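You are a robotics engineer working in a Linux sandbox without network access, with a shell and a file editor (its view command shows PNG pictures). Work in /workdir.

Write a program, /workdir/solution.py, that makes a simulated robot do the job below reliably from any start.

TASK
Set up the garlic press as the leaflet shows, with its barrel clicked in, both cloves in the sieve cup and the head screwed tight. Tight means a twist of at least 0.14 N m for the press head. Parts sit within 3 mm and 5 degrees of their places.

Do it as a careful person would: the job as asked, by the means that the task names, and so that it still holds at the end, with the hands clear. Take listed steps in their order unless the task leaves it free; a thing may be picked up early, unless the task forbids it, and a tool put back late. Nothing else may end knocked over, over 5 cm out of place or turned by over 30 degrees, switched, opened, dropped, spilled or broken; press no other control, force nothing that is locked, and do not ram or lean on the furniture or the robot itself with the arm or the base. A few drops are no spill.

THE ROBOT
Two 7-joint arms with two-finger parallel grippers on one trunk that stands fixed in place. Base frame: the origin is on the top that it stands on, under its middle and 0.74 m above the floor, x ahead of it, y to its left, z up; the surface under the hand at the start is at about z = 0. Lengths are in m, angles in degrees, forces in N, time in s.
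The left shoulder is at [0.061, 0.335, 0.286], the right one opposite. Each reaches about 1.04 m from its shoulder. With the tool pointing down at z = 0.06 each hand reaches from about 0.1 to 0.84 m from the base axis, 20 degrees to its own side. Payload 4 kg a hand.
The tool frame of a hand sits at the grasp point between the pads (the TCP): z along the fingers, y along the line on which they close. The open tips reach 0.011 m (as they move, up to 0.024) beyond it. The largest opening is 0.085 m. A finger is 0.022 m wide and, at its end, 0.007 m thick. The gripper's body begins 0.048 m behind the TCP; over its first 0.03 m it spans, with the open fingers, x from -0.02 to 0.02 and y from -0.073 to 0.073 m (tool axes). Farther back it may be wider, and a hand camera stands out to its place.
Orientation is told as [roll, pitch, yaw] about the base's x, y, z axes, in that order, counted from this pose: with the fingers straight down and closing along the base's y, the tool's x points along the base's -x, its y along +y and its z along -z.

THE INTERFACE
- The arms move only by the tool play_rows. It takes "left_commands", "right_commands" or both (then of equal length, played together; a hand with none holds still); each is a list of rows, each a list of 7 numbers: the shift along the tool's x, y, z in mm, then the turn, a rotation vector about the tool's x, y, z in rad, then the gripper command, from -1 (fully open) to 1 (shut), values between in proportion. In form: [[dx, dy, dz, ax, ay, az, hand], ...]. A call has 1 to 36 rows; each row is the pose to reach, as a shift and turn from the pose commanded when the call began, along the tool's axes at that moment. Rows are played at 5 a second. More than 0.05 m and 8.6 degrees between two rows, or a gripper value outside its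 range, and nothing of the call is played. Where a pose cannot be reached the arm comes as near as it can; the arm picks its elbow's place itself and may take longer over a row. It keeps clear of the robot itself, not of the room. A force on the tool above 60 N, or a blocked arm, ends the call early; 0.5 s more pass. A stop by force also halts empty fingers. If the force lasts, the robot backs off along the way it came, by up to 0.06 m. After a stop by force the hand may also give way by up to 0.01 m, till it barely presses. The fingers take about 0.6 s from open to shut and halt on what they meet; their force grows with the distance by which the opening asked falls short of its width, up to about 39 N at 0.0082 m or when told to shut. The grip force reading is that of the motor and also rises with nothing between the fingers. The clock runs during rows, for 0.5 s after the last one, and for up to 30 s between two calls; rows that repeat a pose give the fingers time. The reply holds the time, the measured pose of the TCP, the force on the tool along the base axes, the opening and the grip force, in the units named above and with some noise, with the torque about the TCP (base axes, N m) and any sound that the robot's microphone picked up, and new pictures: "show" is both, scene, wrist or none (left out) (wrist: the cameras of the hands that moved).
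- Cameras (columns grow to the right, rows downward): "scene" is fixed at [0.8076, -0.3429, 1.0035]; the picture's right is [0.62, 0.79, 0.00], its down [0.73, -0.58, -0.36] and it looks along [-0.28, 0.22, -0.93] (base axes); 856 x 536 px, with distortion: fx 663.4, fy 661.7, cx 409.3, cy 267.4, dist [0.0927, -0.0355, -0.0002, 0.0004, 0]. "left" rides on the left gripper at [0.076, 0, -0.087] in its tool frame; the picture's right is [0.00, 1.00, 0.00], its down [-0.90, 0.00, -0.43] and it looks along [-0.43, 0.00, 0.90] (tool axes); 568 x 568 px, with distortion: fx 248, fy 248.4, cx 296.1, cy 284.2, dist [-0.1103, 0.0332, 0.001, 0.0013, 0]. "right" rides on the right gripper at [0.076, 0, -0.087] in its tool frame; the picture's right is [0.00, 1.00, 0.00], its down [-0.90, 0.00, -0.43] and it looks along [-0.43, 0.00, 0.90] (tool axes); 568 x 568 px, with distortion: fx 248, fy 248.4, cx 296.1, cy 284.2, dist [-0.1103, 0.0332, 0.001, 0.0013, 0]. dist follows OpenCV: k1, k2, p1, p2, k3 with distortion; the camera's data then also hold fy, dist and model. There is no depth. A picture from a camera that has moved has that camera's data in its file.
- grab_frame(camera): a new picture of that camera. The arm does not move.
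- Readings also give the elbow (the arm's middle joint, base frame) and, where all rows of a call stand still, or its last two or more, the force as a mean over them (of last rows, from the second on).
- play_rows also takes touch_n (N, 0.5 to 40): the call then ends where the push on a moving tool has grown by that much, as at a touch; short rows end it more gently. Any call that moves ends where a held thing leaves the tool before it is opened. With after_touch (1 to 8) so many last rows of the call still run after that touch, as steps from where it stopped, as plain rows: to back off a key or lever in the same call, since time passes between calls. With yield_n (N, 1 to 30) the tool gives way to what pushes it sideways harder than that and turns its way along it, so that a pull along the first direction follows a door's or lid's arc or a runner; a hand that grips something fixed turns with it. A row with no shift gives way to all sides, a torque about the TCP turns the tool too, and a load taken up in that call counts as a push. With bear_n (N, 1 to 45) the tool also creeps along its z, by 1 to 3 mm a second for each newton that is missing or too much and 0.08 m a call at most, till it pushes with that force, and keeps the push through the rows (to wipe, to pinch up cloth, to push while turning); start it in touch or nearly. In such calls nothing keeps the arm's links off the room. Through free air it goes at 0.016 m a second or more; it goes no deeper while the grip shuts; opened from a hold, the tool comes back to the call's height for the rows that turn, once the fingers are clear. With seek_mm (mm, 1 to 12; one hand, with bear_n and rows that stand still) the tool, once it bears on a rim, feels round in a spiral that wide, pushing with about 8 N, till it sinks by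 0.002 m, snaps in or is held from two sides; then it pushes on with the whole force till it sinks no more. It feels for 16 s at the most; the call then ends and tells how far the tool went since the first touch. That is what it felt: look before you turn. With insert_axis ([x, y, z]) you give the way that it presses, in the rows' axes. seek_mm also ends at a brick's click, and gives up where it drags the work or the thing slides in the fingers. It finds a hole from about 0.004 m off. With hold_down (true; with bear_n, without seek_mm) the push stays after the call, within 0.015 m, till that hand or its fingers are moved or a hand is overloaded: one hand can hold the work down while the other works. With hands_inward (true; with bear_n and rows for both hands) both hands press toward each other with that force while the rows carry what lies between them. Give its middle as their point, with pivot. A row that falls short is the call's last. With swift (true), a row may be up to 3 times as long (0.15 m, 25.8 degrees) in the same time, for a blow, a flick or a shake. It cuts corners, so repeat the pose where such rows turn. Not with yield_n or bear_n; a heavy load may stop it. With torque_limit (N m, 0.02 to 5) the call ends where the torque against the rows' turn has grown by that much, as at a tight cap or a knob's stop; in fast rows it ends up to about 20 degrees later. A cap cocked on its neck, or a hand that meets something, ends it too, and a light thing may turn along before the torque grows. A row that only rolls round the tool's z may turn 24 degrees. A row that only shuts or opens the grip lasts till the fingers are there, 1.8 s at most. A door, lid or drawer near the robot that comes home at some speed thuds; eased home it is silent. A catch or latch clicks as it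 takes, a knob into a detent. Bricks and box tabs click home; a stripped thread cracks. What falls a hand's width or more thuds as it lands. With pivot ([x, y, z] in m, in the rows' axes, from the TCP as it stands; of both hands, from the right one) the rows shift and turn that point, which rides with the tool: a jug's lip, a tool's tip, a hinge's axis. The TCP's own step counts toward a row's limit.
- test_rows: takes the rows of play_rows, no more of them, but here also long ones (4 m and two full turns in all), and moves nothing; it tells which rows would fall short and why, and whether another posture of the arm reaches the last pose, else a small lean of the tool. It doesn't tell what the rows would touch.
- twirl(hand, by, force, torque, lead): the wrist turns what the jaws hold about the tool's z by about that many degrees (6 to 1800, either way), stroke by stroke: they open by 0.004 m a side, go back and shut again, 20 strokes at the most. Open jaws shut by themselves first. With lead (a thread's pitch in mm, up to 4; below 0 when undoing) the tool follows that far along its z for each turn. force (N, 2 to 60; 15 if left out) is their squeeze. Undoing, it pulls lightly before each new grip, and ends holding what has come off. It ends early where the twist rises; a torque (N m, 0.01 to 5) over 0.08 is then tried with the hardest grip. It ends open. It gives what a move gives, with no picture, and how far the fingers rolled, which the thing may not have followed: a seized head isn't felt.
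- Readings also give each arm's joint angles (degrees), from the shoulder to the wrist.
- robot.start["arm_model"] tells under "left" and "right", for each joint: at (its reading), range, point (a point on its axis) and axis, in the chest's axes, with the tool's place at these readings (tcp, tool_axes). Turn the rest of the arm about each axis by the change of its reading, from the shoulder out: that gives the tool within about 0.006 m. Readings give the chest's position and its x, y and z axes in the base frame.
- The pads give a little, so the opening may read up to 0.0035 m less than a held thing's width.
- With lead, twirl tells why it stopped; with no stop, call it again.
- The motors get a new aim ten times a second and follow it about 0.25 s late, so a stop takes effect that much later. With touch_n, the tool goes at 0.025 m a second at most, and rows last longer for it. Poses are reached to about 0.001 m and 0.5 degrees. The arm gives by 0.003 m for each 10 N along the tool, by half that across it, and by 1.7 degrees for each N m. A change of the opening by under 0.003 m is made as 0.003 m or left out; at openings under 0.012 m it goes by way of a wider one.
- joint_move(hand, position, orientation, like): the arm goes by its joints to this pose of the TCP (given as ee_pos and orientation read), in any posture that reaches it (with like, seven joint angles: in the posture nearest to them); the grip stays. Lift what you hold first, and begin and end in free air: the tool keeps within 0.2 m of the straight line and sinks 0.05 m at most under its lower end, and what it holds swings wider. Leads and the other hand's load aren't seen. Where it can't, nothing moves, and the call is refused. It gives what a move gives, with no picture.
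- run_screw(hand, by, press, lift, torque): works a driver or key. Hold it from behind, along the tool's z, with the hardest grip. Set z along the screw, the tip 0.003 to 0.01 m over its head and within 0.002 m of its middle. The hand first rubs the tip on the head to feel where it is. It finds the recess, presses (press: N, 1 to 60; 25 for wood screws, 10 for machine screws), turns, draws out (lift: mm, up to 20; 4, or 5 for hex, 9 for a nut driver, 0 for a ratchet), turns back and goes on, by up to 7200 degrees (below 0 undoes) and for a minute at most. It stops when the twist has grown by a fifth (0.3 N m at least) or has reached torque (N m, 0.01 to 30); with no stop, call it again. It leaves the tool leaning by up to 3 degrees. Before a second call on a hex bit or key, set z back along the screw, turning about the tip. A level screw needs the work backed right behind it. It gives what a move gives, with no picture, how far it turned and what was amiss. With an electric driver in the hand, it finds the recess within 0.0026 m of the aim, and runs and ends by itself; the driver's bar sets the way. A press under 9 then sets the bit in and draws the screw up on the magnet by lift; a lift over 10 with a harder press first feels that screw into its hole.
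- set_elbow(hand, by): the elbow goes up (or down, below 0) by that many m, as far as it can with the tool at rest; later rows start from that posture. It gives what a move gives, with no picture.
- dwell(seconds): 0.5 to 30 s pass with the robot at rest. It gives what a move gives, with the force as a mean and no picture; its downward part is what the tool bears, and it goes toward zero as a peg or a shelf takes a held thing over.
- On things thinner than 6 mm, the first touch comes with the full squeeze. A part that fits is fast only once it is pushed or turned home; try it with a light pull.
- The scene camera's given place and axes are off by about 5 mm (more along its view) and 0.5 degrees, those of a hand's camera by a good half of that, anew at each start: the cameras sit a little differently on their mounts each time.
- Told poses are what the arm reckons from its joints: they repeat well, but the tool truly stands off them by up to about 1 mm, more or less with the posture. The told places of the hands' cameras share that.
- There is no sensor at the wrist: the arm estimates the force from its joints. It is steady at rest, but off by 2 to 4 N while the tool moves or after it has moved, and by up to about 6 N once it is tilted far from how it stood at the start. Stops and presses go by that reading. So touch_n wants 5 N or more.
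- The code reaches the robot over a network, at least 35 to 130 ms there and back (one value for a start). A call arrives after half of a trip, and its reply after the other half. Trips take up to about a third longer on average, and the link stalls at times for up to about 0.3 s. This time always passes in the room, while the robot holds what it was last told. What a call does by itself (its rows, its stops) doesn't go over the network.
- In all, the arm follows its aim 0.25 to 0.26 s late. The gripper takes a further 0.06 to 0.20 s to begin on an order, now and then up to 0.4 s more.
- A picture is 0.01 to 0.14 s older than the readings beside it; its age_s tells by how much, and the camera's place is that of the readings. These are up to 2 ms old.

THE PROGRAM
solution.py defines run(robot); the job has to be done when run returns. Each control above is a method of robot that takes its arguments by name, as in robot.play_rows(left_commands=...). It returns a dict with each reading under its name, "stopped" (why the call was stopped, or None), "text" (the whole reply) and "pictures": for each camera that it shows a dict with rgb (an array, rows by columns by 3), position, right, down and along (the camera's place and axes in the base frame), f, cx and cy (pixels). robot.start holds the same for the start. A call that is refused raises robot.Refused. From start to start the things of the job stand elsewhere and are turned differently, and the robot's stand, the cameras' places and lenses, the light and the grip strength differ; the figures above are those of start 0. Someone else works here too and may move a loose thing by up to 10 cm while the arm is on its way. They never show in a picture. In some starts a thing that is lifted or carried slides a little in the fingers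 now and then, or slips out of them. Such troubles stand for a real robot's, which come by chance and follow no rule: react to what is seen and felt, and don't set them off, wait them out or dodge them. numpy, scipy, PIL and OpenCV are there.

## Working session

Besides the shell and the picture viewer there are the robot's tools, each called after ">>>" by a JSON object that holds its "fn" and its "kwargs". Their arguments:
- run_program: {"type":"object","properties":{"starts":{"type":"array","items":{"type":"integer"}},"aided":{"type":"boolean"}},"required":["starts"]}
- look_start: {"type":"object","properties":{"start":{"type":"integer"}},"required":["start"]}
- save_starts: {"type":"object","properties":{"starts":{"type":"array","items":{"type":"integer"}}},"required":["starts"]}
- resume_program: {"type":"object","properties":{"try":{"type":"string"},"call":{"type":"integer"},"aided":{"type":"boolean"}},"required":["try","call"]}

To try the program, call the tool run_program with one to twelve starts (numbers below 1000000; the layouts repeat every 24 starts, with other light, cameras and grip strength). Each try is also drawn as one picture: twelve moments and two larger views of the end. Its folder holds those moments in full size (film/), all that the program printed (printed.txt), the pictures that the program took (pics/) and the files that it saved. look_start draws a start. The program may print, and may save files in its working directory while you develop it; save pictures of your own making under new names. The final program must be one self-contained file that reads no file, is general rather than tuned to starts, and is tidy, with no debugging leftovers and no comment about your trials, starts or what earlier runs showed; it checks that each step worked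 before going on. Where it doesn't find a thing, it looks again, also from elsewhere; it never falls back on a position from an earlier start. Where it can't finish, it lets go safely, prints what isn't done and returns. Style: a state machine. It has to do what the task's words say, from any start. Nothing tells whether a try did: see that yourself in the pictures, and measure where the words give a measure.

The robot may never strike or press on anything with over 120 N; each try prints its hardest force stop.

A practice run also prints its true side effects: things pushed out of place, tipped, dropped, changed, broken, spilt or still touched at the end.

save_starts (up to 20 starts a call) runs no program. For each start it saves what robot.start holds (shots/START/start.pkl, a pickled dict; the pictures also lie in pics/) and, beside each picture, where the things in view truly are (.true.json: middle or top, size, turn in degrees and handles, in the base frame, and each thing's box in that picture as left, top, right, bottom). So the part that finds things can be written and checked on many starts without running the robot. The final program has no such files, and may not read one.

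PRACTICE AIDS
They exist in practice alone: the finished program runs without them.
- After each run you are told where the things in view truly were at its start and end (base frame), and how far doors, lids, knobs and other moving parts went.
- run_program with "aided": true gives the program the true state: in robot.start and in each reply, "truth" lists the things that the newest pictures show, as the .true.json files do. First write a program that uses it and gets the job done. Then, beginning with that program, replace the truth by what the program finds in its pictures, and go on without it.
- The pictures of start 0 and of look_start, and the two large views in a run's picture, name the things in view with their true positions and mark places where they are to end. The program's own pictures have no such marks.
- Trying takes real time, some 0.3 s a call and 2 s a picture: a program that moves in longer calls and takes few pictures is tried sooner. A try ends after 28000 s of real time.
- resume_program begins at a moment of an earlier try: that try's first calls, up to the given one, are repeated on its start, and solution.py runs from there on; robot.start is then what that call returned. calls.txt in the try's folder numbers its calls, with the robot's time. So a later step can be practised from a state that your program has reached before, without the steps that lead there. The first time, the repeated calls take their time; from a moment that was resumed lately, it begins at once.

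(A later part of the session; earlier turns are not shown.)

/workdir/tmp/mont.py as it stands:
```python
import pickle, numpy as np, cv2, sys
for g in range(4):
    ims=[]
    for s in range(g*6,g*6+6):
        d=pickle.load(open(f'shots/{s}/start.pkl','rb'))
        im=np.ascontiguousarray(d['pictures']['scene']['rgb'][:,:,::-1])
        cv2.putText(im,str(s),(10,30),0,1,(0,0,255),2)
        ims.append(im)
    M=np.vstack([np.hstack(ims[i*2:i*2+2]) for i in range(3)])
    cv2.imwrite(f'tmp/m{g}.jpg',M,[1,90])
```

View /workdir/tmp/a.jpg

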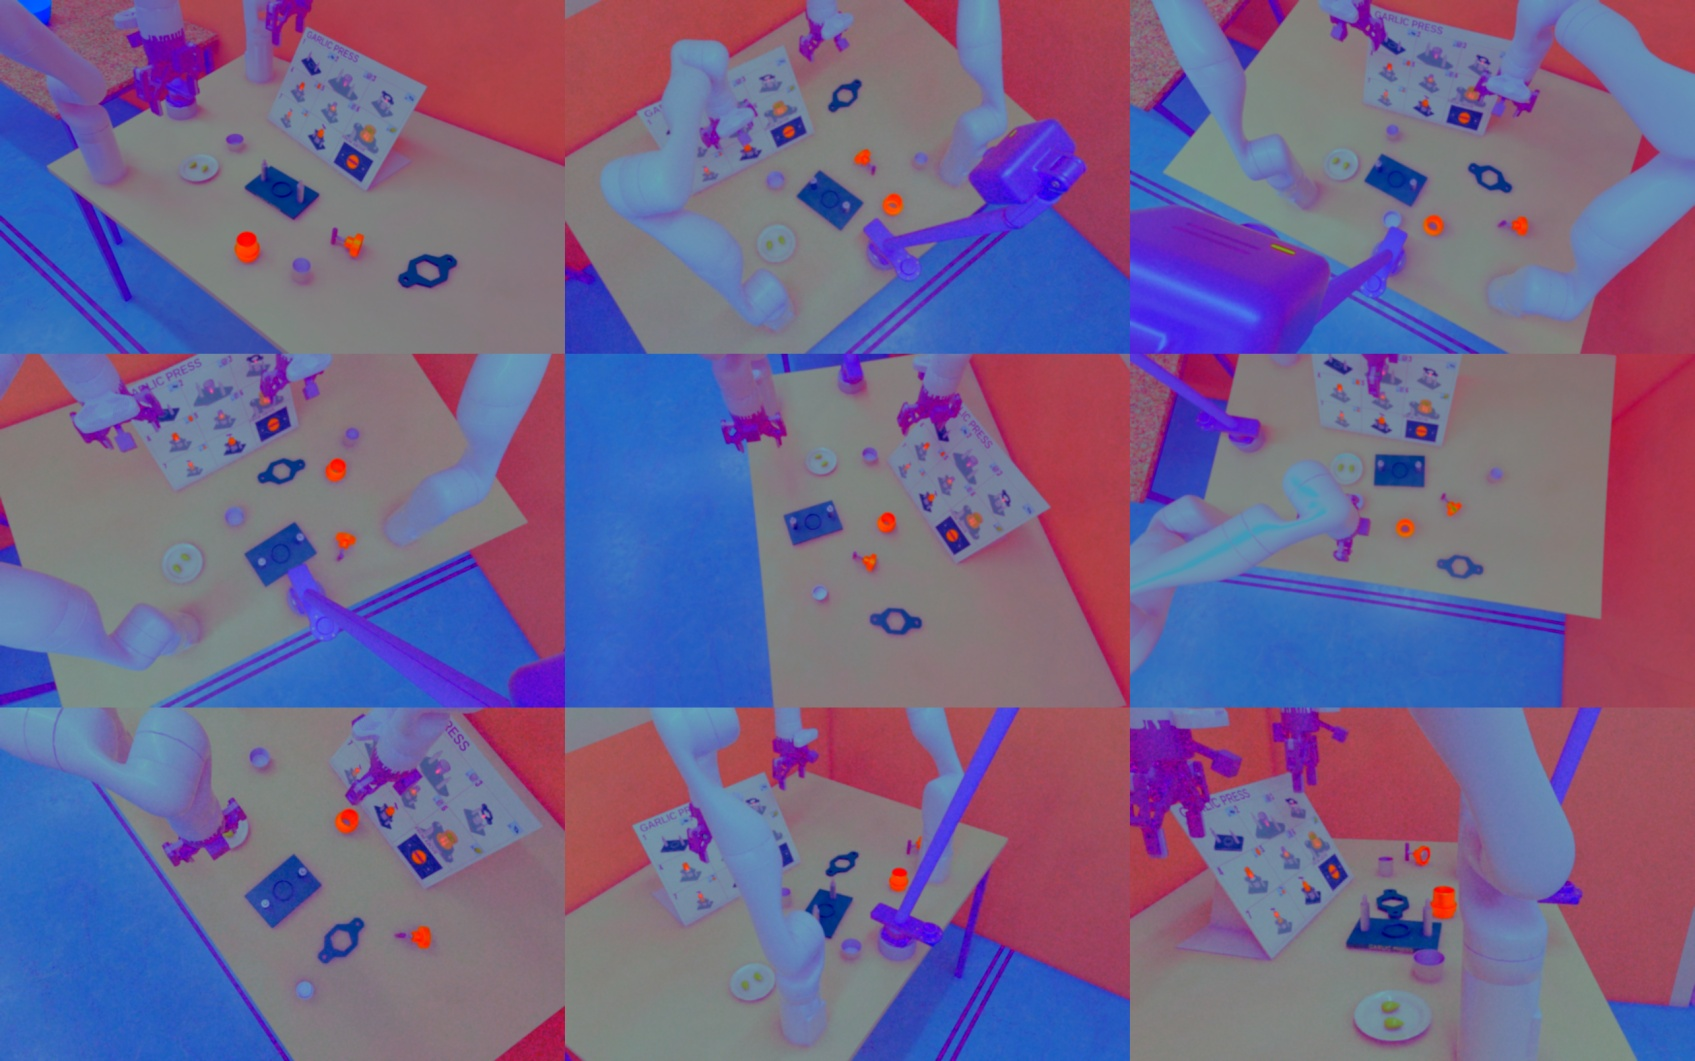

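```bash
cd /workdir; ls; ls src dev runs
```

```text
dev
pics
runs
shots
solution.py
src
start0
tmp
dev:
base0.py
ex1.py
ex2.py
ex3.py
ex4.py
geo.py
ik0.py
mont.py
vis0.py

runs:
003_start0
004_start0
005_start1
006_start14
006_start23
006_start9

src:
a_geometry.py
b_things.py
```

```bash
cd /workdir; cat src/a_geometry.py; cat src/b_things.py
```

```text
import math

import cv2
import numpy as np
from scipy.spatial.transform import Rotation

# ----------------------------------------------------------------------------
# Poses (4 x 4 matrices, metres) and solids
# ----------------------------------------------------------------------------

UP = np.array([0.0, 0.0, 1.0])
TOOL_DOWN = np.diag([-1.0, 1.0, -1.0])


def unit(v):
    v = np.asarray(v, float)
    return v / np.maximum(np.linalg.norm(v, axis=-1, keepdims=True), 1e-12)


def wrap(degrees, period=360.0):
    return (degrees + period / 2) % period - period / 2


def pose(R=None, t=(0.0, 0.0, 0.0)):
    T = np.eye(4)
    if R is not None:
        T[:3, :3] = R
    T[:3, 3] = t
    return T


def shift(x=0.0, y=0.0, z=0.0):
    return pose(t=(x, y, z))


def turn(axis, degrees):
    """Pose(s) turned about axis 0, 1 or 2."""
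    a = np.radians(np.asarray(degrees, float))
    T = np.tile(np.eye(4), a.shape + (1, 1))
    i, j = (axis + 1) % 3, (axis + 2) % 3
    T[..., i, i] = T[..., j, j] = np.cos(a)
    T[..., j, i] = np.sin(a)
    T[..., i, j] = -np.sin(a)
    return T


def twist(six):
    """Pose from a shift and a rotation vector."""
    return pose(Rotation.from_rotvec(six[3:]).as_matrix(), six[:3])


def untwist(T):
    return np.r_[T[:3, 3], Rotation.from_matrix(T[:3, :3]).as_rotvec()]


def inv(T):
    return np.linalg.inv(T)


def apply(T, points):
    """Points (n, 3) under one pose or under each of a stack of poses."""
    return points @ np.swapaxes(T[..., :3, :3], -1, -2) + T[..., None, :3, 3]


def gap(A, B):
    """Distance (m) and angle (degrees) between two poses."""
    six = untwist(inv(A) @ B)
    return np.linalg.norm(six[:3]), math.degrees(np.linalg.norm(six[3:]))


def heading(v):
    return math.degrees(math.atan2(v[1], v[0]))


def lean(T):
    """Angle (degrees) between a pose's z and the vertical."""
    return math.degrees(math.acos(np.clip(T[2, 2], -1.0, 1.0)))


def ring(radius, count, start=0.0):
    a = np.radians(start + np.arange(count) * 360.0 / count)
    return radius * np.c_[np.cos(a), np.sin(a)]


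class PlaneField:
    """Signed distance to a plane figure, looked up in a raster."""

    def __init__(self, loops):
        corners = np.vstack(loops)
        size = np.ptp(corners, axis=0)
        self.cell = max(0.0002, size.max() / 600)
        self.low = corners.min(0) - 0.03
        self.count = np.ceil((size + 0.06) / self.cell).astype(int)
        inside = np.zeros(self.count[::-1], np.uint8)
        cv2.fillPoly(inside, [np.round((loop - self.low) / self.cell * 16).astype(np.int32)
                              for loop in loops], 1, shift=4)
        self.field = self.cell * (cv2.distanceTransform(1 - inside, cv2.DIST_L2, 0)
                                  - cv2.distanceTransform(inside, cv2.DIST_L2, 0) + inside)

    def __call__(self, a, b):
        a, b = (a - self.low[0]) / self.cell + 0.5, (b - self.low[1]) / self.cell + 0.5
        i, j = np.clip(a, 0, self.count[0] - 1), np.clip(b, 0, self.count[1] - 1)
        return self.field[j.astype(int), i.astype(int)] + self.cell * np.hypot(a - i, b - j)


def along_line(a, b, spacing):
    count = max(1, int(np.linalg.norm(b - a) / spacing))
    return a + np.outer((np.arange(count) + 0.5) / count, b - a), np.tile(unit(b - a), (count, 1))


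class Turned:
    """A solid of revolution about z. The profile runs anticlockwise as (r, z) in mm;
    `rims` numbers the corners whose circles show as edges in a picture."""

    def __init__(self, profile, rims=(), at=None, tint=None):
        self.profile = np.array(profile, float) / 1000
        self.rims, self.at, self.tint = rims, np.eye(4) if at is None else at, tint
        self.field = None

    def distance(self, p):
        if self.field is None:
            whole = np.vstack([self.profile, self.profile[::-1] * [-1, 1]])
            self.field = PlaneField([whole if self.profile[0, 0] == 0 else self.profile])
        return self.field(np.hypot(p[..., 0], p[..., 1]), p[..., 2])

    def corners(self):
        return np.vstack([np.c_[ring(r, 16), np.full(16, z)] for r, z in self.profile if r > 0])

    def edges(self, eye, spacing):
        """Points and directions of the rims and of the outline seen from `eye`."""
        lines = []
        for r, z in self.profile[list(self.rims)]:
            around = ring(1.0, max(8, int(2 * math.pi * r / spacing)))
            zero = np.zeros(len(around))
            lines.append((np.c_[r * around, zero + z], np.c_[-around[:, 1], around[:, 0], zero]))
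        reach, bearing = max(math.hypot(eye[0], eye[1]), 1e-6), math.atan2(eye[1], eye[0])
        for (r0, z0), (r1, z1) in zip(self.profile, self.profile[1:]):
            if z1 - z0 > 0.0009:
                cosine = (r0 + (r1 - r0) * (eye[2] - z0) / (z1 - z0)) / reach
                for side in (-1, 1) if abs(cosine) < 0.97 else ():
                    a = bearing + side * math.acos(cosine)
                    out = np.array([math.cos(a), math.sin(a), 0.0])
                    lines.append(along_line(r0 * out + z0 * UP, r1 * out + z1 * UP, spacing))
        return lines


class Slab:
    """A plane figure (outline first, then holes; mm) drawn out from z0 to z1."""

    def __init__(self, loops, z0, z1, at=None, tint=None, shows=True):
        self.loops = [np.array(loop, float) / 1000 for loop in loops]
        self.z0, self.z1, self.shows = z0 / 1000, z1 / 1000, shows
        self.at, self.tint = np.eye(4) if at is None else at, tint
        self.field = None

    def distance(self, p):
        if self.field is None:
            self.field = PlaneField(self.loops)
        flat = self.field(p[..., 0], p[..., 1])
        tall = np.maximum(self.z0 - p[..., 2], p[..., 2] - self.z1)
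        return np.hypot(np.maximum(flat, 0), np.maximum(tall, 0)) + np.minimum(np.maximum(flat, tall), 0)

    def corners(self):
        loop = self.loops[0]
        rim = np.vstack([loop, (loop + np.roll(loop, 1, 0)) / 2])
        return np.vstack([np.c_[rim, np.full(len(rim), z)] for z in (self.z0, self.z1)])

    def edges(self, eye, spacing):
        """Points and directions of the edges between a face seen from `eye` and a hidden one."""
        lines = []
        for number, loop in enumerate(self.loops if self.shows else ()):
            step = np.roll(loop, -1, 0) - loop
            outward = np.c_[step[:, 1], -step[:, 0]] * (-1 if number else 1)
            seen = np.sum(outward * (eye[:2] - loop), 1) > 0
            for i, (a, d) in enumerate(zip(loop, step)):
                for z, face_seen in ((self.z0, eye[2] < self.z0), (self.z1, eye[2] > self.z1)):
                    if seen[i] != face_seen:
                        lines.append(along_line(np.r_[a, z], np.r_[a + d, z], spacing))
                if seen[i] != seen[i - 1]:
                    lines.append(along_line(np.r_[a, self.z0], np.r_[a, self.z1], spacing))
        return lines


class Shape:
    """A rigid thing made of solids."""

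    def __init__(self, *solids):
        self.solids = solids
        self.points = np.vstack([apply(s.at, s.corners()) for s in solids])
        self.middle = (self.points.min(0) + self.points.max(0)) / 2
        self.radius = np.linalg.norm(self.points - self.middle, axis=1).max()

    def distance(self, p):
        return np.min([s.distance((p - s.at[:3, 3]) @ s.at[:3, :3]) for s in self.solids], axis=0)

    def edges(self, eye, spacing):
        lines = [(apply(s.at, p), d @ s.at[:3, :3].T) for s in self.solids
                 for p, d in s.edges((eye - s.at[:3, 3]) @ s.at[:3, :3], spacing)]
        return np.vstack([p for p, _ in lines]), np.vstack([d for _, d in lines])

    def hides(self, points, eye):
        """Which points lie behind this shape as seen from `eye` (all in its own frame)."""
        way = unit(eye - points)
        nearest = np.sum((self.middle - points) * way, 1)
        miss = np.linalg.norm(points + nearest[:, None] * way - self.middle, axis=1)
        near = np.flatnonzero((miss < self.radius) & (nearest > -self.radius))
        run = np.maximum(nearest[near] - self.radius, 0.0008)
        end = np.minimum(nearest[near] + self.radius, np.linalg.norm(eye - points[near], axis=1))
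        hidden = np.zeros(len(points), bool)
        while len(near):
            d = self.distance(points[near] + run[:, None] * way[near])
            hidden[near[d < -0.0002]] = True
            run = run + np.maximum(d, 0.0006 + 0.01 * run)
            going = (d >= -0.0002) & (run < end)
            near, run, end = near[going], run[going], end[going]
        return hidden


def box(x0, x1, y0, y1, z0, z1, **more):
    return Slab([[(x0, y0), (x1, y0), (x1, y1), (x0, y1)]], z0, z1, **more)


def rod(radius, z0, z1, **more):
    return Turned([(0, z0), (radius, z0), (radius, z1), (0, z1)], **more)


# ----------------------------------------------------------------------------
# The things of the job and the robot's fixed parts (mm)
# ----------------------------------------------------------------------------

def post(x):
    return Turned([(0, 12), (9, 12), (9, 70), (4.2, 70), (4.2, 84), (2.5, 88), (0, 88)],
                  rims=(2,), at=shift(x))


YOKE_SIDE = [(74, 8), (66, 16), (44, 16), (22, 36), (-22, 36), (-44, 16), (-66, 16), (-74, 8)]

SHAPES = {
    "stand": Shape(box(-85, 85, -55, 55, 0, 12, tint="green"), post(0.06), post(-0.06),
                   Turned([(24, 12), (27, 12), (27, 16), (24, 16)], tint="green")),
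    "catch cup": Shape(Turned([(0, 0), (22, 0), (27, 32), (25.5, 32), (21.9, 1.5), (0, 1.5)],
                              rims=(1, 3, 4), tint="steel")),
    "yoke": Shape(Slab([YOKE_SIDE + [(-x, -y) for x, y in YOKE_SIDE], ring(28.5, 6)], -5, 5,
                       tint="green")),
    "barrel": Shape(Turned([(16, 0), (22, 0), (22, 23), (29, 23), (29, 26.2), (23.3, 26.2), (23.3, 58),
                            (21, 58), (21, 8), (16, 8)], rims=(1, 3, 4, 6, 7), tint="brass"),
                    Slab([ring(27.2, 6), ring(21, 12)], 10, 23, tint="brass", shows=False)),
    "sieve cup": Shape(Turned([(0, 0), (20, 0), (20, 44), (18.8, 44), (18.8, 1.5), (0, 1.5)],
                              rims=(1, 3), tint="steel")),
    "head": Shape(Turned([(0, 8), (24, 8), (24, 0), (27, 0), (27, 14.5), (12.6, 14.5), (12.6, 32.5), (0, 32.5)],
                         rims=(3, 4, 6), tint="brass"),
                  rod(17.5, 1, 8), rod(4.7, 32.5, 60),
                  rod(6, -26.3, 26.3, rims=(1, 2), at=shift(z=0.064) @ turn(1, 90), tint="black")),
    "clove": Shape(Turned([(0, -13.5), (4.6, -12.6), (6.6, -9), (7.2, -4), (6.6, 1), (4.6, 6), (2, 10.5), (0, 13.5)],
                          tint="garlic")),
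    "saucer": Shape(Turned([(0, 0), (40, 0), (55, 12.5), (55, 15), (48, 13), (38, 4), (0, 4)], rims=(2, 3, 5))),
    "leaflet": Shape(box(-210, 210, 0, 3, 0, 323, at=shift(y=-0.094) @ turn(0, -35), tint="paper"),
                     box(-210, 210, -90, 96, 0, 3, shows=False)),
}

MAST = Shape(rod(46, 0, 50), rod(36, 50, 90), box(-90, 75, -28, 28, 80, 115),
             box(-22, 16, -18, 18, 0, 900, at=shift(z=0.1) @ turn(1, -13)))


def finger_reach(opening):
    """How far (m) the fingertips lie beyond the TCP at an opening."""
    return 0.011 + math.sqrt(0.0572 ** 2 - (opening / 2 - 0.0055) ** 2) - 0.0436


def hand_shape(opening):
    """The gripper with its camera, in the tool frame."""
    half, tip = 500 * opening, 1000 * finger_reach(opening)
    knuckle = 58 + 0.22 * half
    across = turn(1, 90) @ turn(2, 90)
    solids = [rod(38, -175, -92), box(-20, 20, -43, 43, -95, -65), box(-20, 20, -20, 20, -65, -48),
              box(-55, -30, -17, 17, -116, -78), box(30, 76, -46, 46, -162, -138),
              box(-13, 13, -22, 22, -25, 2, at=shift(0.076, 0, -0.087) @ turn(1, -25.6))]
    for side in (1, -1):
        pad = [(half, tip), (half, tip - 38), (half + 14, tip - 38), (half + 13, tip - 18), (half + 7, tip)]
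        link = [(half - 1, tip - 38), (8, -80), (knuckle, -85), (knuckle + 3, -72), (half + 21, tip - 40)]
        for figure, width in ((pad, 11), (link, 19)):
            solids.append(Slab([[(side * y, z) for y, z in figure[::side]]], -width, width, at=across))
    return Shape(*solids)
```

```bash
cd /workdir; cat dev/base0.py dev/ik0.py dev/vis0.py dev/geo.py dev/mont.py
```

```text
import numpy as np, cv2, pickle, math
from scipy.spatial.transform import Rotation as Rot
R0=np.diag([-1.,1.,-1.])
def rpy2R(o): return Rot.from_euler('xyz',o,degrees=True).as_matrix()@R0
def R2rpy(R): return Rot.from_matrix(R@R0.T).as_euler('xyz',degrees=True)
def unit(v): v=np.asarray(v,float); return v/np.linalg.norm(v)
CAMP=np.array([0.076,0,-0.087]); CAMR=np.array([[0,1,0],[-0.902,0,-0.432],[-0.432,0,0.902]]).T
def look_pose(campos,target,right):
    a=unit(np.array(target)-campos); r=np.array(right,float); r=unit(r-a*(r@a)); d=np.cross(a,r)
    C=np.array([r,d,a]).T; R=C@CAMR.T
    R=Rot.from_matrix(R).as_matrix()
    return np.array(campos)-R@CAMP,R
class Arm:
    def __init__(s,robot,side):
        s.robot=robot; s.side=side; s.last=robot.start; s.g=-1; s.sync(); s.n=0
    def meas(s): return np.array(s.last[s.side+'_ee_pos']),rpy2R(s.last[s.side+'_orientation'])
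    def sync(s): s.p,s.R=s.meas()
    def rows(s,p,R,g,step=0.04,ang=8,n=None,hold=0):
        d=s.R.T@(np.array(p)-s.p); rv=Rot.from_matrix(s.R.T@R).as_rotvec()
        n=n or max(1,math.ceil(np.linalg.norm(d)/step),math.ceil(np.degrees(np.linalg.norm(rv))/ang))
        r=[list(map(float,[*(d*1000*k/n),*(rv*k/n),g])) for k in range(1,n+1)]
        return r+[r[-1]]*hold
    def play(s,rows,**kw):
        s.last=s.robot.play_rows(**{s.side+'_commands':rows},**kw)
        r=np.array(rows[-1]); s.g=rows[-1][6]
        if s.last['stopped']: s.sync()
        else: s.p,s.R=s.p+s.R@r[:3]/1000,s.R@Rot.from_rotvec(r[3:6]).as_matrix()
        return s.last
    def go(s,p=None,R=None,g=None,step=0.04,ang=8,n=None,hold=1,**kw):
        p=s.p if p is None else np.array(p); R=s.R if R is None else R; g=s.g if g is None else g
        while True:
            rows=s.rows(p,R,g,step,ang,n,hold)
            if len(rows)<=36: r=s.play(rows,**kw); break
            s.play(rows[:30])
        mp,mR=s.meas()
        print('go',np.round(p,4),np.round(R2rpy(R),1),'err',np.round((mp-p)*1000,1),round(np.degrees(Rot.from_matrix(mR.T@R).magnitude()),1),'F',r[s.side+'_force'],'M',r[s.side+'_moment'],'w',r[s.side+'_gripper_width'],r[s.side+'_gripper_force'],'q',r[s.side+'_joint angles'],r['stopped'])
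        return r
    def pic(s,name=None):
        r=s.robot.grab_frame(camera=s.side); s.n+=1
        return r['pictures'][s.side]
L1,L2,L3=0.4208,0.3143,0.3095
QMAX=np.array([175,126,175,145,175,117,175.])
def zyz(M):
    b=np.arccos(np.clip(M[...,2,2],-1,1)); a=np.arctan2(M[...,1,2],M[...,0,2]); c=np.arctan2(M[...,2,1],-M[...,2,0])
    return np.degrees(np.stack([a,b,c],-1))
def wrap(a): return (a+180)%360-180
def ik(side,p,R,psi):
    s=-1 if side=='left' else 1; S=np.array([0.06,-0.33*s,0.286]); W=p-L3*R[:,2]; v=W-S; d=np.linalg.norm(v)
    if not 0.245<d<0.733: return []
    v=v/d; up=unit(np.array([0,0,1.])-v*v[2]); sd=np.cross(up,v)
    a=(L1*L1-L2*L2+d*d)/(2*d); h=np.sqrt(L1*L1-a*a); e=np.cos(np.radians(psi))*up+np.sin(np.radians(psi))*sd
    E=S+a*v+h*e; u=(E-S)/L1; f=(W-E)/L2; n=unit(np.cross(u,f)); q4=np.degrees(np.arccos(u@f))
    A=zyz(np.array([np.cross(n,u),n,u]).T); B=zyz(np.array([np.cross(n,f),n,f])@R@np.diag([-1,-1,1]))
    out=[]
    for fa in (0,1):
      for fb in (0,1):
        x=wrap(A*[1,1-2*fa,1]+[180*fa,0,180*fa]); y=wrap(B*[1,1-2*fb,1]+[180*fb,0,180*fb])
        q=np.array([s*x[0],x[1],-s*x[2],q4,-s*y[0],y[1],-s*y[2]])
        if (abs(q)<QMAX-2).all(): out.append(q)
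    return out
def best_q(side,p,R,q0,psis=range(-60,61,10)):
    c=[(np.abs(q-q0).sum()*0.3+abs(ps)+3*np.maximum(0,20-(QMAX-abs(q))).sum(),tuple(q)) for ps in psis for q in ik(side,np.array(p,float),R,ps)]
    return np.array(min(c)[1]) if c else None
def jm(A,p,R,verbose=False,**kw):
    q0=np.array(A.last[A.side+'_joint angles']); q=best_q(A.side,p,R,q0,**kw)
    if q is None: print('no ik',p); return False
    t=A.last['t']
    try: r=A.robot.joint_move(hand=A.side,position=[float(x) for x in p],orientation=[float(x) for x in R2rpy(R)],like=[float(x) for x in q])
    except A.robot.Refused as e: print('REFUSED',np.round(p,3),np.round(q),e); return False
    A.last=r; A.p,A.R=np.array(p,float),R; mp,mR=A.meas()
    print('jm',np.round(p,3),np.round(R2rpy(R)),'err',np.round((mp-p)*1000,1),round(np.degrees(Rot.from_matrix(mR.T@R).magnitude()),1),'dq',np.round(r[A.side+'_joint angles']-q),'q',np.round(q),'dt %.1f'%(r['t']-t),r['stopped'])
    extra(r)
    if r['stopped']: A.sync()
    return True
def extra(r):
    for l in r['text'].split('\n'):
        if not l.startswith(('t:','left_','right_','chest','truth','left joints','right joints')): print('   >>',l[:300])
def look(A,target,dist,az,el,flip=1):
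    t=np.array(target,float); d=np.array([np.cos(np.radians(az))*np.cos(np.radians(el)),np.sin(np.radians(az))*np.cos(np.radians(el)),np.sin(np.radians(el))])
    right=flip*np.array([-np.sin(np.radians(az)),np.cos(np.radians(az)),0])
    return look_pose(t+d*dist,t,right)
import numpy as np, cv2, json, pickle
class Cam:
    def __init__(s,d):
        s.p=np.array(d['position'],float); R=np.array([d['right'],d['down'],d['along']],float).T
        u,_,vt=np.linalg.svd(R); s.R=u@vt
        s.f=np.array([d['f'],d.get('fy',d['f'])]); s.c=np.array([d['cx'],d['cy']]); s.k=np.array(d.get('dist',[0]*5),float)
        s.rgb=d.get('rgb')
    def proj(s,P):
        X=(np.asarray(P,float)-s.p)@s.R; z=np.maximum(X[...,2],1e-4); x=X[...,0]/z; y=X[...,1]/z; r=np.minimum(x*x+y*y,6)
        k1,k2,p1,p2,k3=s.k; a=1+r*(k1+r*(k2+r*k3))
        return np.stack([x*a+2*p1*x*y+p2*(r+2*x*x),y*a+p1*(r+2*y*y)+2*p2*x*y],-1)*s.f+s.c
    def ray(s,uv):
        uv=np.asarray(uv,float); K=np.array([[s.f[0],0,s.c[0]],[0,s.f[1],s.c[1]],[0,0,1]])
        x=cv2.undistortPointsIter(uv.reshape(-1,1,2),K,s.k,None,None,(3,40,1e-8)).reshape(uv.shape)
        d=np.concatenate([x,np.ones(x.shape[:-1]+(1,))],-1)@s.R.T
        return d/np.linalg.norm(d,axis=-1,keepdims=True)
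    def plane(s,uv,z=0):
        d=s.ray(uv); return s.p+d*((z-s.p[2])/d[...,2:3])
def load(path):
    d=json.load(open(path[:-4]+'.json')); d['rgb']=cv2.imread(path)[:,:,::-1].copy(); return Cam(d)
def start(n): return pickle.load(open(f'/workdir/shots/{n}/start.pkl','rb'))
# shape measuring tool
import sys,json,glob
exec(open('/workdir/src/a_geometry.py').read())
from scipy.optimize import least_squares
from scipy.ndimage import map_coordinates
exec(open('/workdir/dev/vis0.py').read())
np.set_printoptions(precision=2,suppress=True,linewidth=160)
def feat(rgb):
    l=cv2.GaussianBlur(rgb.astype(np.float32),(0,0),0.6)/110
    return np.dstack([l.mean(2),2*(l[...,0]-l[...,1]),2*((l[...,0]+l[...,1])/2-l[...,2])])
def adj(c,e):
    import copy
    d=copy.copy(c); d.p=c.p+c.R@e[:3]/1000; d.R=c.R@Rotation.from_rotvec(np.radians(e[3:6])).as_matrix(); return d
def pts(shape,T,c,sp):
    eye=apply(inv(T),c.p[None])[0]; return shape.edges(eye,sp)+(eye,)
def measure(shape,T,c,sp,L):
    P,D,eye=pts(shape,T,c,sp); vis=~shape.hides(P,eye)
    W=apply(T,P); u=c.proj(W); t=unit(c.proj(apply(T,P+D*1e-4))-u); n=np.c_[-t[:,1],t[:,0]]
    s=np.arange(-L-1,L+1.01,0.25); q=u[:,None]+s[None,:,None]*n[:,None]
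    prof=cv2.remap(c.F,q[...,0].astype(np.float32),q[...,1].astype(np.float32),cv2.INTER_LINEAR)
    g=np.linalg.norm(prof[:,4:]-prof[:,:-4],axis=2); s=s[2:-2]
    pk=np.zeros_like(g); pk[:,1:-1]=g[:,1:-1]*((g[:,1:-1]>=g[:,:-2])&(g[:,1:-1]>g[:,2:]))
    k=np.argmax(pk*np.exp(-0.5*(s/(0.6*L))**2),1); st=pk[np.arange(len(k)),k]
    dark=(c.rgb[np.clip(q[...,1].astype(int),0,567),np.clip(q[...,0].astype(int),0,567)].max(2)<0)
    finger=(u[:,1]>318)&(np.abs(u[:,0]-296)>75)|(u[:,1]>435)
    ok=vis&(st>0.035)&~finger
    return dict(idx=np.flatnonzero(ok),n=n[ok],m=(u+s[k][:,None]*n)[ok],w=np.sqrt(np.minimum(st[ok],0.2)/0.2),N=len(P),vis=vis)
def fit(items,e0,fix_e=False,Ls=(8,5,3,2,2),sp=0.002):
    """items: list of dict(make,par(dict),free(list),pose(fn of 6 vec),x(array),cams)"""
    e=np.array(e0,float)
    for L in Ls:
        x0=np.concatenate([e]+[np.r_[it['x'],[it['par'][k] for k in it['free']]] for it in items])
        def unpack(x):
            o=6; out=[]
            for it in items:
                n=len(it['x']); p=dict(it['par']); p.update(zip(it['free'],x[o+n:o+n+len(it['free'])])); out.append((x[o:o+n],p)); o+=n+len(it['free'])
            return x[:6],out
        M=[[measure(it['make'](it['par']),it['pose'](it['x']),adj(c,e),sp,L) for c in it['cams']] for it in items]
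        def res(x):
            ee,o=unpack(x); r=[]
            for it,(xx,p),ms in zip(items,o,M):
                sh=it['make'](p); T=it['pose'](xx)
                for c,m in zip(it['cams'],ms):
                    c=adj(c,ee); P=pts(sh,T,c,sp)[0]
                    r.append(np.sum((c.proj(apply(T,P[m['idx']]))-m['m'])*m['n'],1)*m['w'] if len(P)==m['N'] else None)
            return r
        r0=res(x0); J=[]
        for i in range(len(x0)):
            d=np.zeros(len(x0)); d[i]=1e-4; r=res(x0+d)
            J.append(np.concatenate([(a-b)/1e-4 if a is not None else 0*b for a,b in zip(r,r0)]))
        J=np.array(J).T; r0=np.concatenate(r0); dx=np.zeros(len(x0)); reg=np.full(len(x0),0.3); reg[:6]=1e6 if fix_e else 0.3
        for _ in range(10):
            w=1/(1+((r0+J@dx)/(0.25*L))**2); dx=-np.linalg.solve(J.T@(J*w[:,None])+np.diag(reg),J.T@(w*r0))
        e,o=unpack(x0+dx)
        for it,(xx,p) in zip(items,o): it['x']=xx; it['par']=p
    print('rms',np.median(np.abs(r0+J@dx)).round(3),'cam',e)
    for it in items: print(it['x'],{k:round(float(v),2) for k,v in it['par'].items()})
    return e
def show(items,e,out,scale=4,half=70,cols=4,maxn=8):
    ims=[]
    for it in items:
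        sh=it['make'](it['par']); T=it['pose'](it['x'])
        for c in it['cams'][:it.get('show',maxn)]:
            c=adj(c,e); P,D,eye=pts(sh,T,c,0.002); P=P[~sh.hides(P,eye)]; u=c.proj(apply(T,P))
            h=it.get('half',half); sc=scale*half/h
            m=(u.min(0)+u.max(0))/2; A=np.array([[-sc,0,sc*(m[0]+h)],[0,-sc,sc*(m[1]+h)]])
            im=cv2.warpAffine((255*(c.rgb[:,:,::-1]/255.)**0.75).astype(np.uint8),A,(2*scale*half,)*2,flags=cv2.INTER_CUBIC)
            for p in u@A[:,:2].T+A[:,2]: cv2.circle(im,(int(p[0]*16),int(p[1]*16)),14,(255,0,255),-1,cv2.LINE_AA,4)
            ims.append(im)
    while len(ims)%cols: ims.append(0*ims[0])
    cv2.imwrite(out,np.vstack([np.hstack(ims[i:i+cols]) for i in range(0,len(ims),cols)]))
def cams(run,nums):
    out=[]
    for n in nums:
        c=load(f'/workdir/runs/{run}/pics/{n:03d}_right.png'); c.F=feat(c.rgb); out.append(c)
    return out
def flat(x): return shift(x[0]/1000,x[1]/1000,0)@turn(2,x[2])
def mk_yoke(p):
    q=[(p['xe'],p['ye']),(p['xc'],p['yc']),(p['xn'],p['yc']),(p['xs'],p['ys'])]
    half=q+[(-x,y) for x,y in q[::-1]]; loop=half+[(-x,-y) for x,y in half]
    return Shape(Slab([loop,ring(p['hex']/math.cos(math.pi/6),6),ring(p['rh'],12)+[p['xh'],0],ring(p['rh'],12)-[p['xh'],0]],0,p['h']))
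def mk_catch(p): return Shape(Turned([(0,0),(p['r0'],0),(p['r1'],p['h']),(p['ri'],p['h']),(p['rb'],p['hb']),(0,p['hb'])],rims=(1,3,4)))
def mk_barrel(p): return Shape(Turned([(p['rb'],0),(p['rf'],0),(p['rf'],p['z1']),(p['rf'],p['z2']),(p['R'],p['z2']),(p['R'],p['z3']),(p['r'],p['z3']),(p['r'],p['h']),(p['ri'],p['h']),(p['ri'],p['zs']),(p['rb'],p['zs'])],rims=(0,1,4,5,7,8)),Slab([ring(p['hex']/math.cos(math.pi/6),6)],p['z1'],p['z2']))
def mk_stand(p):
    post=lambda s:Turned([(0,p['h']),(p['rp'],p['h']),(p['rp'],p['zs']),(p['rq'],p['zs']),(p['rq'],p['zq']),(p['rt'],p['zt']),(0,p['zt'])],rims=(1,2,5),at=shift(s*p['xp']/1000))
    return Shape(box(-p['a'],p['a'],-p['b'],p['b'],0,p['h']),post(1),post(-1),Turned([(p['ri'],p['h']),(p['ro'],p['h']),(p['ro'],p['zr']),(p['ri'],p['zr'])],rims=(2,3)))
def mk_head(p):
    return Shape(Turned([(0,2),(p['rp'],2),(p['rp'],8),(p['ri'],8),(p['ri'],0),(p['R'],0),(p['R'],p['h']),(p['rb'],p['h']),(p['rb'],p['zb']),(p['rs'],p['zb']),(p['rs'],p['zt']),(0,p['zt'])],rims=(5,6,8)),rod(p['rt'],-p['lt'],p['lt'],rims=(1,2),at=shift(0,0,p['zt']/1000)@turn(1,90)))
import sys,cv2,numpy as np
# usage: mont.py out cols scale rot files...
out,cols,scale,rot=sys.argv[1],int(sys.argv[2]),float(sys.argv[3]),int(sys.argv[4])
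ims=[]
for f in sys.argv[5:]:
    crop=None
    if '@' in f: f,c=f.split('@'); crop=list(map(int,c.split(',')))
    im=cv2.imread(f)
    if crop: im=im[crop[1]:crop[3],crop[0]:crop[2]]
    if rot: im=im[::-1,::-1]
    im=cv2.resize(np.ascontiguousarray(im),None,fx=scale,fy=scale,interpolation=cv2.INTER_CUBIC if scale>1 else cv2.INTER_AREA)
    cv2.putText(im,f.split('/')[-1][:-4],(5,18),0,0.55,(0,0,255),1)
    ims.append(im)
h=max(i.shape[0] for i in ims); w=max(i.shape[1] for i in ims)
rows=(len(ims)+cols-1)//cols
M=np.zeros((rows*h,cols*w,3),np.uint8)
for k,i in enumerate(ims): M[k//cols*h:k//cols*h+i.shape[0],k%cols*w:k%cols*w+i.shape[1]]=i
cv2.imwrite(out,M)
```

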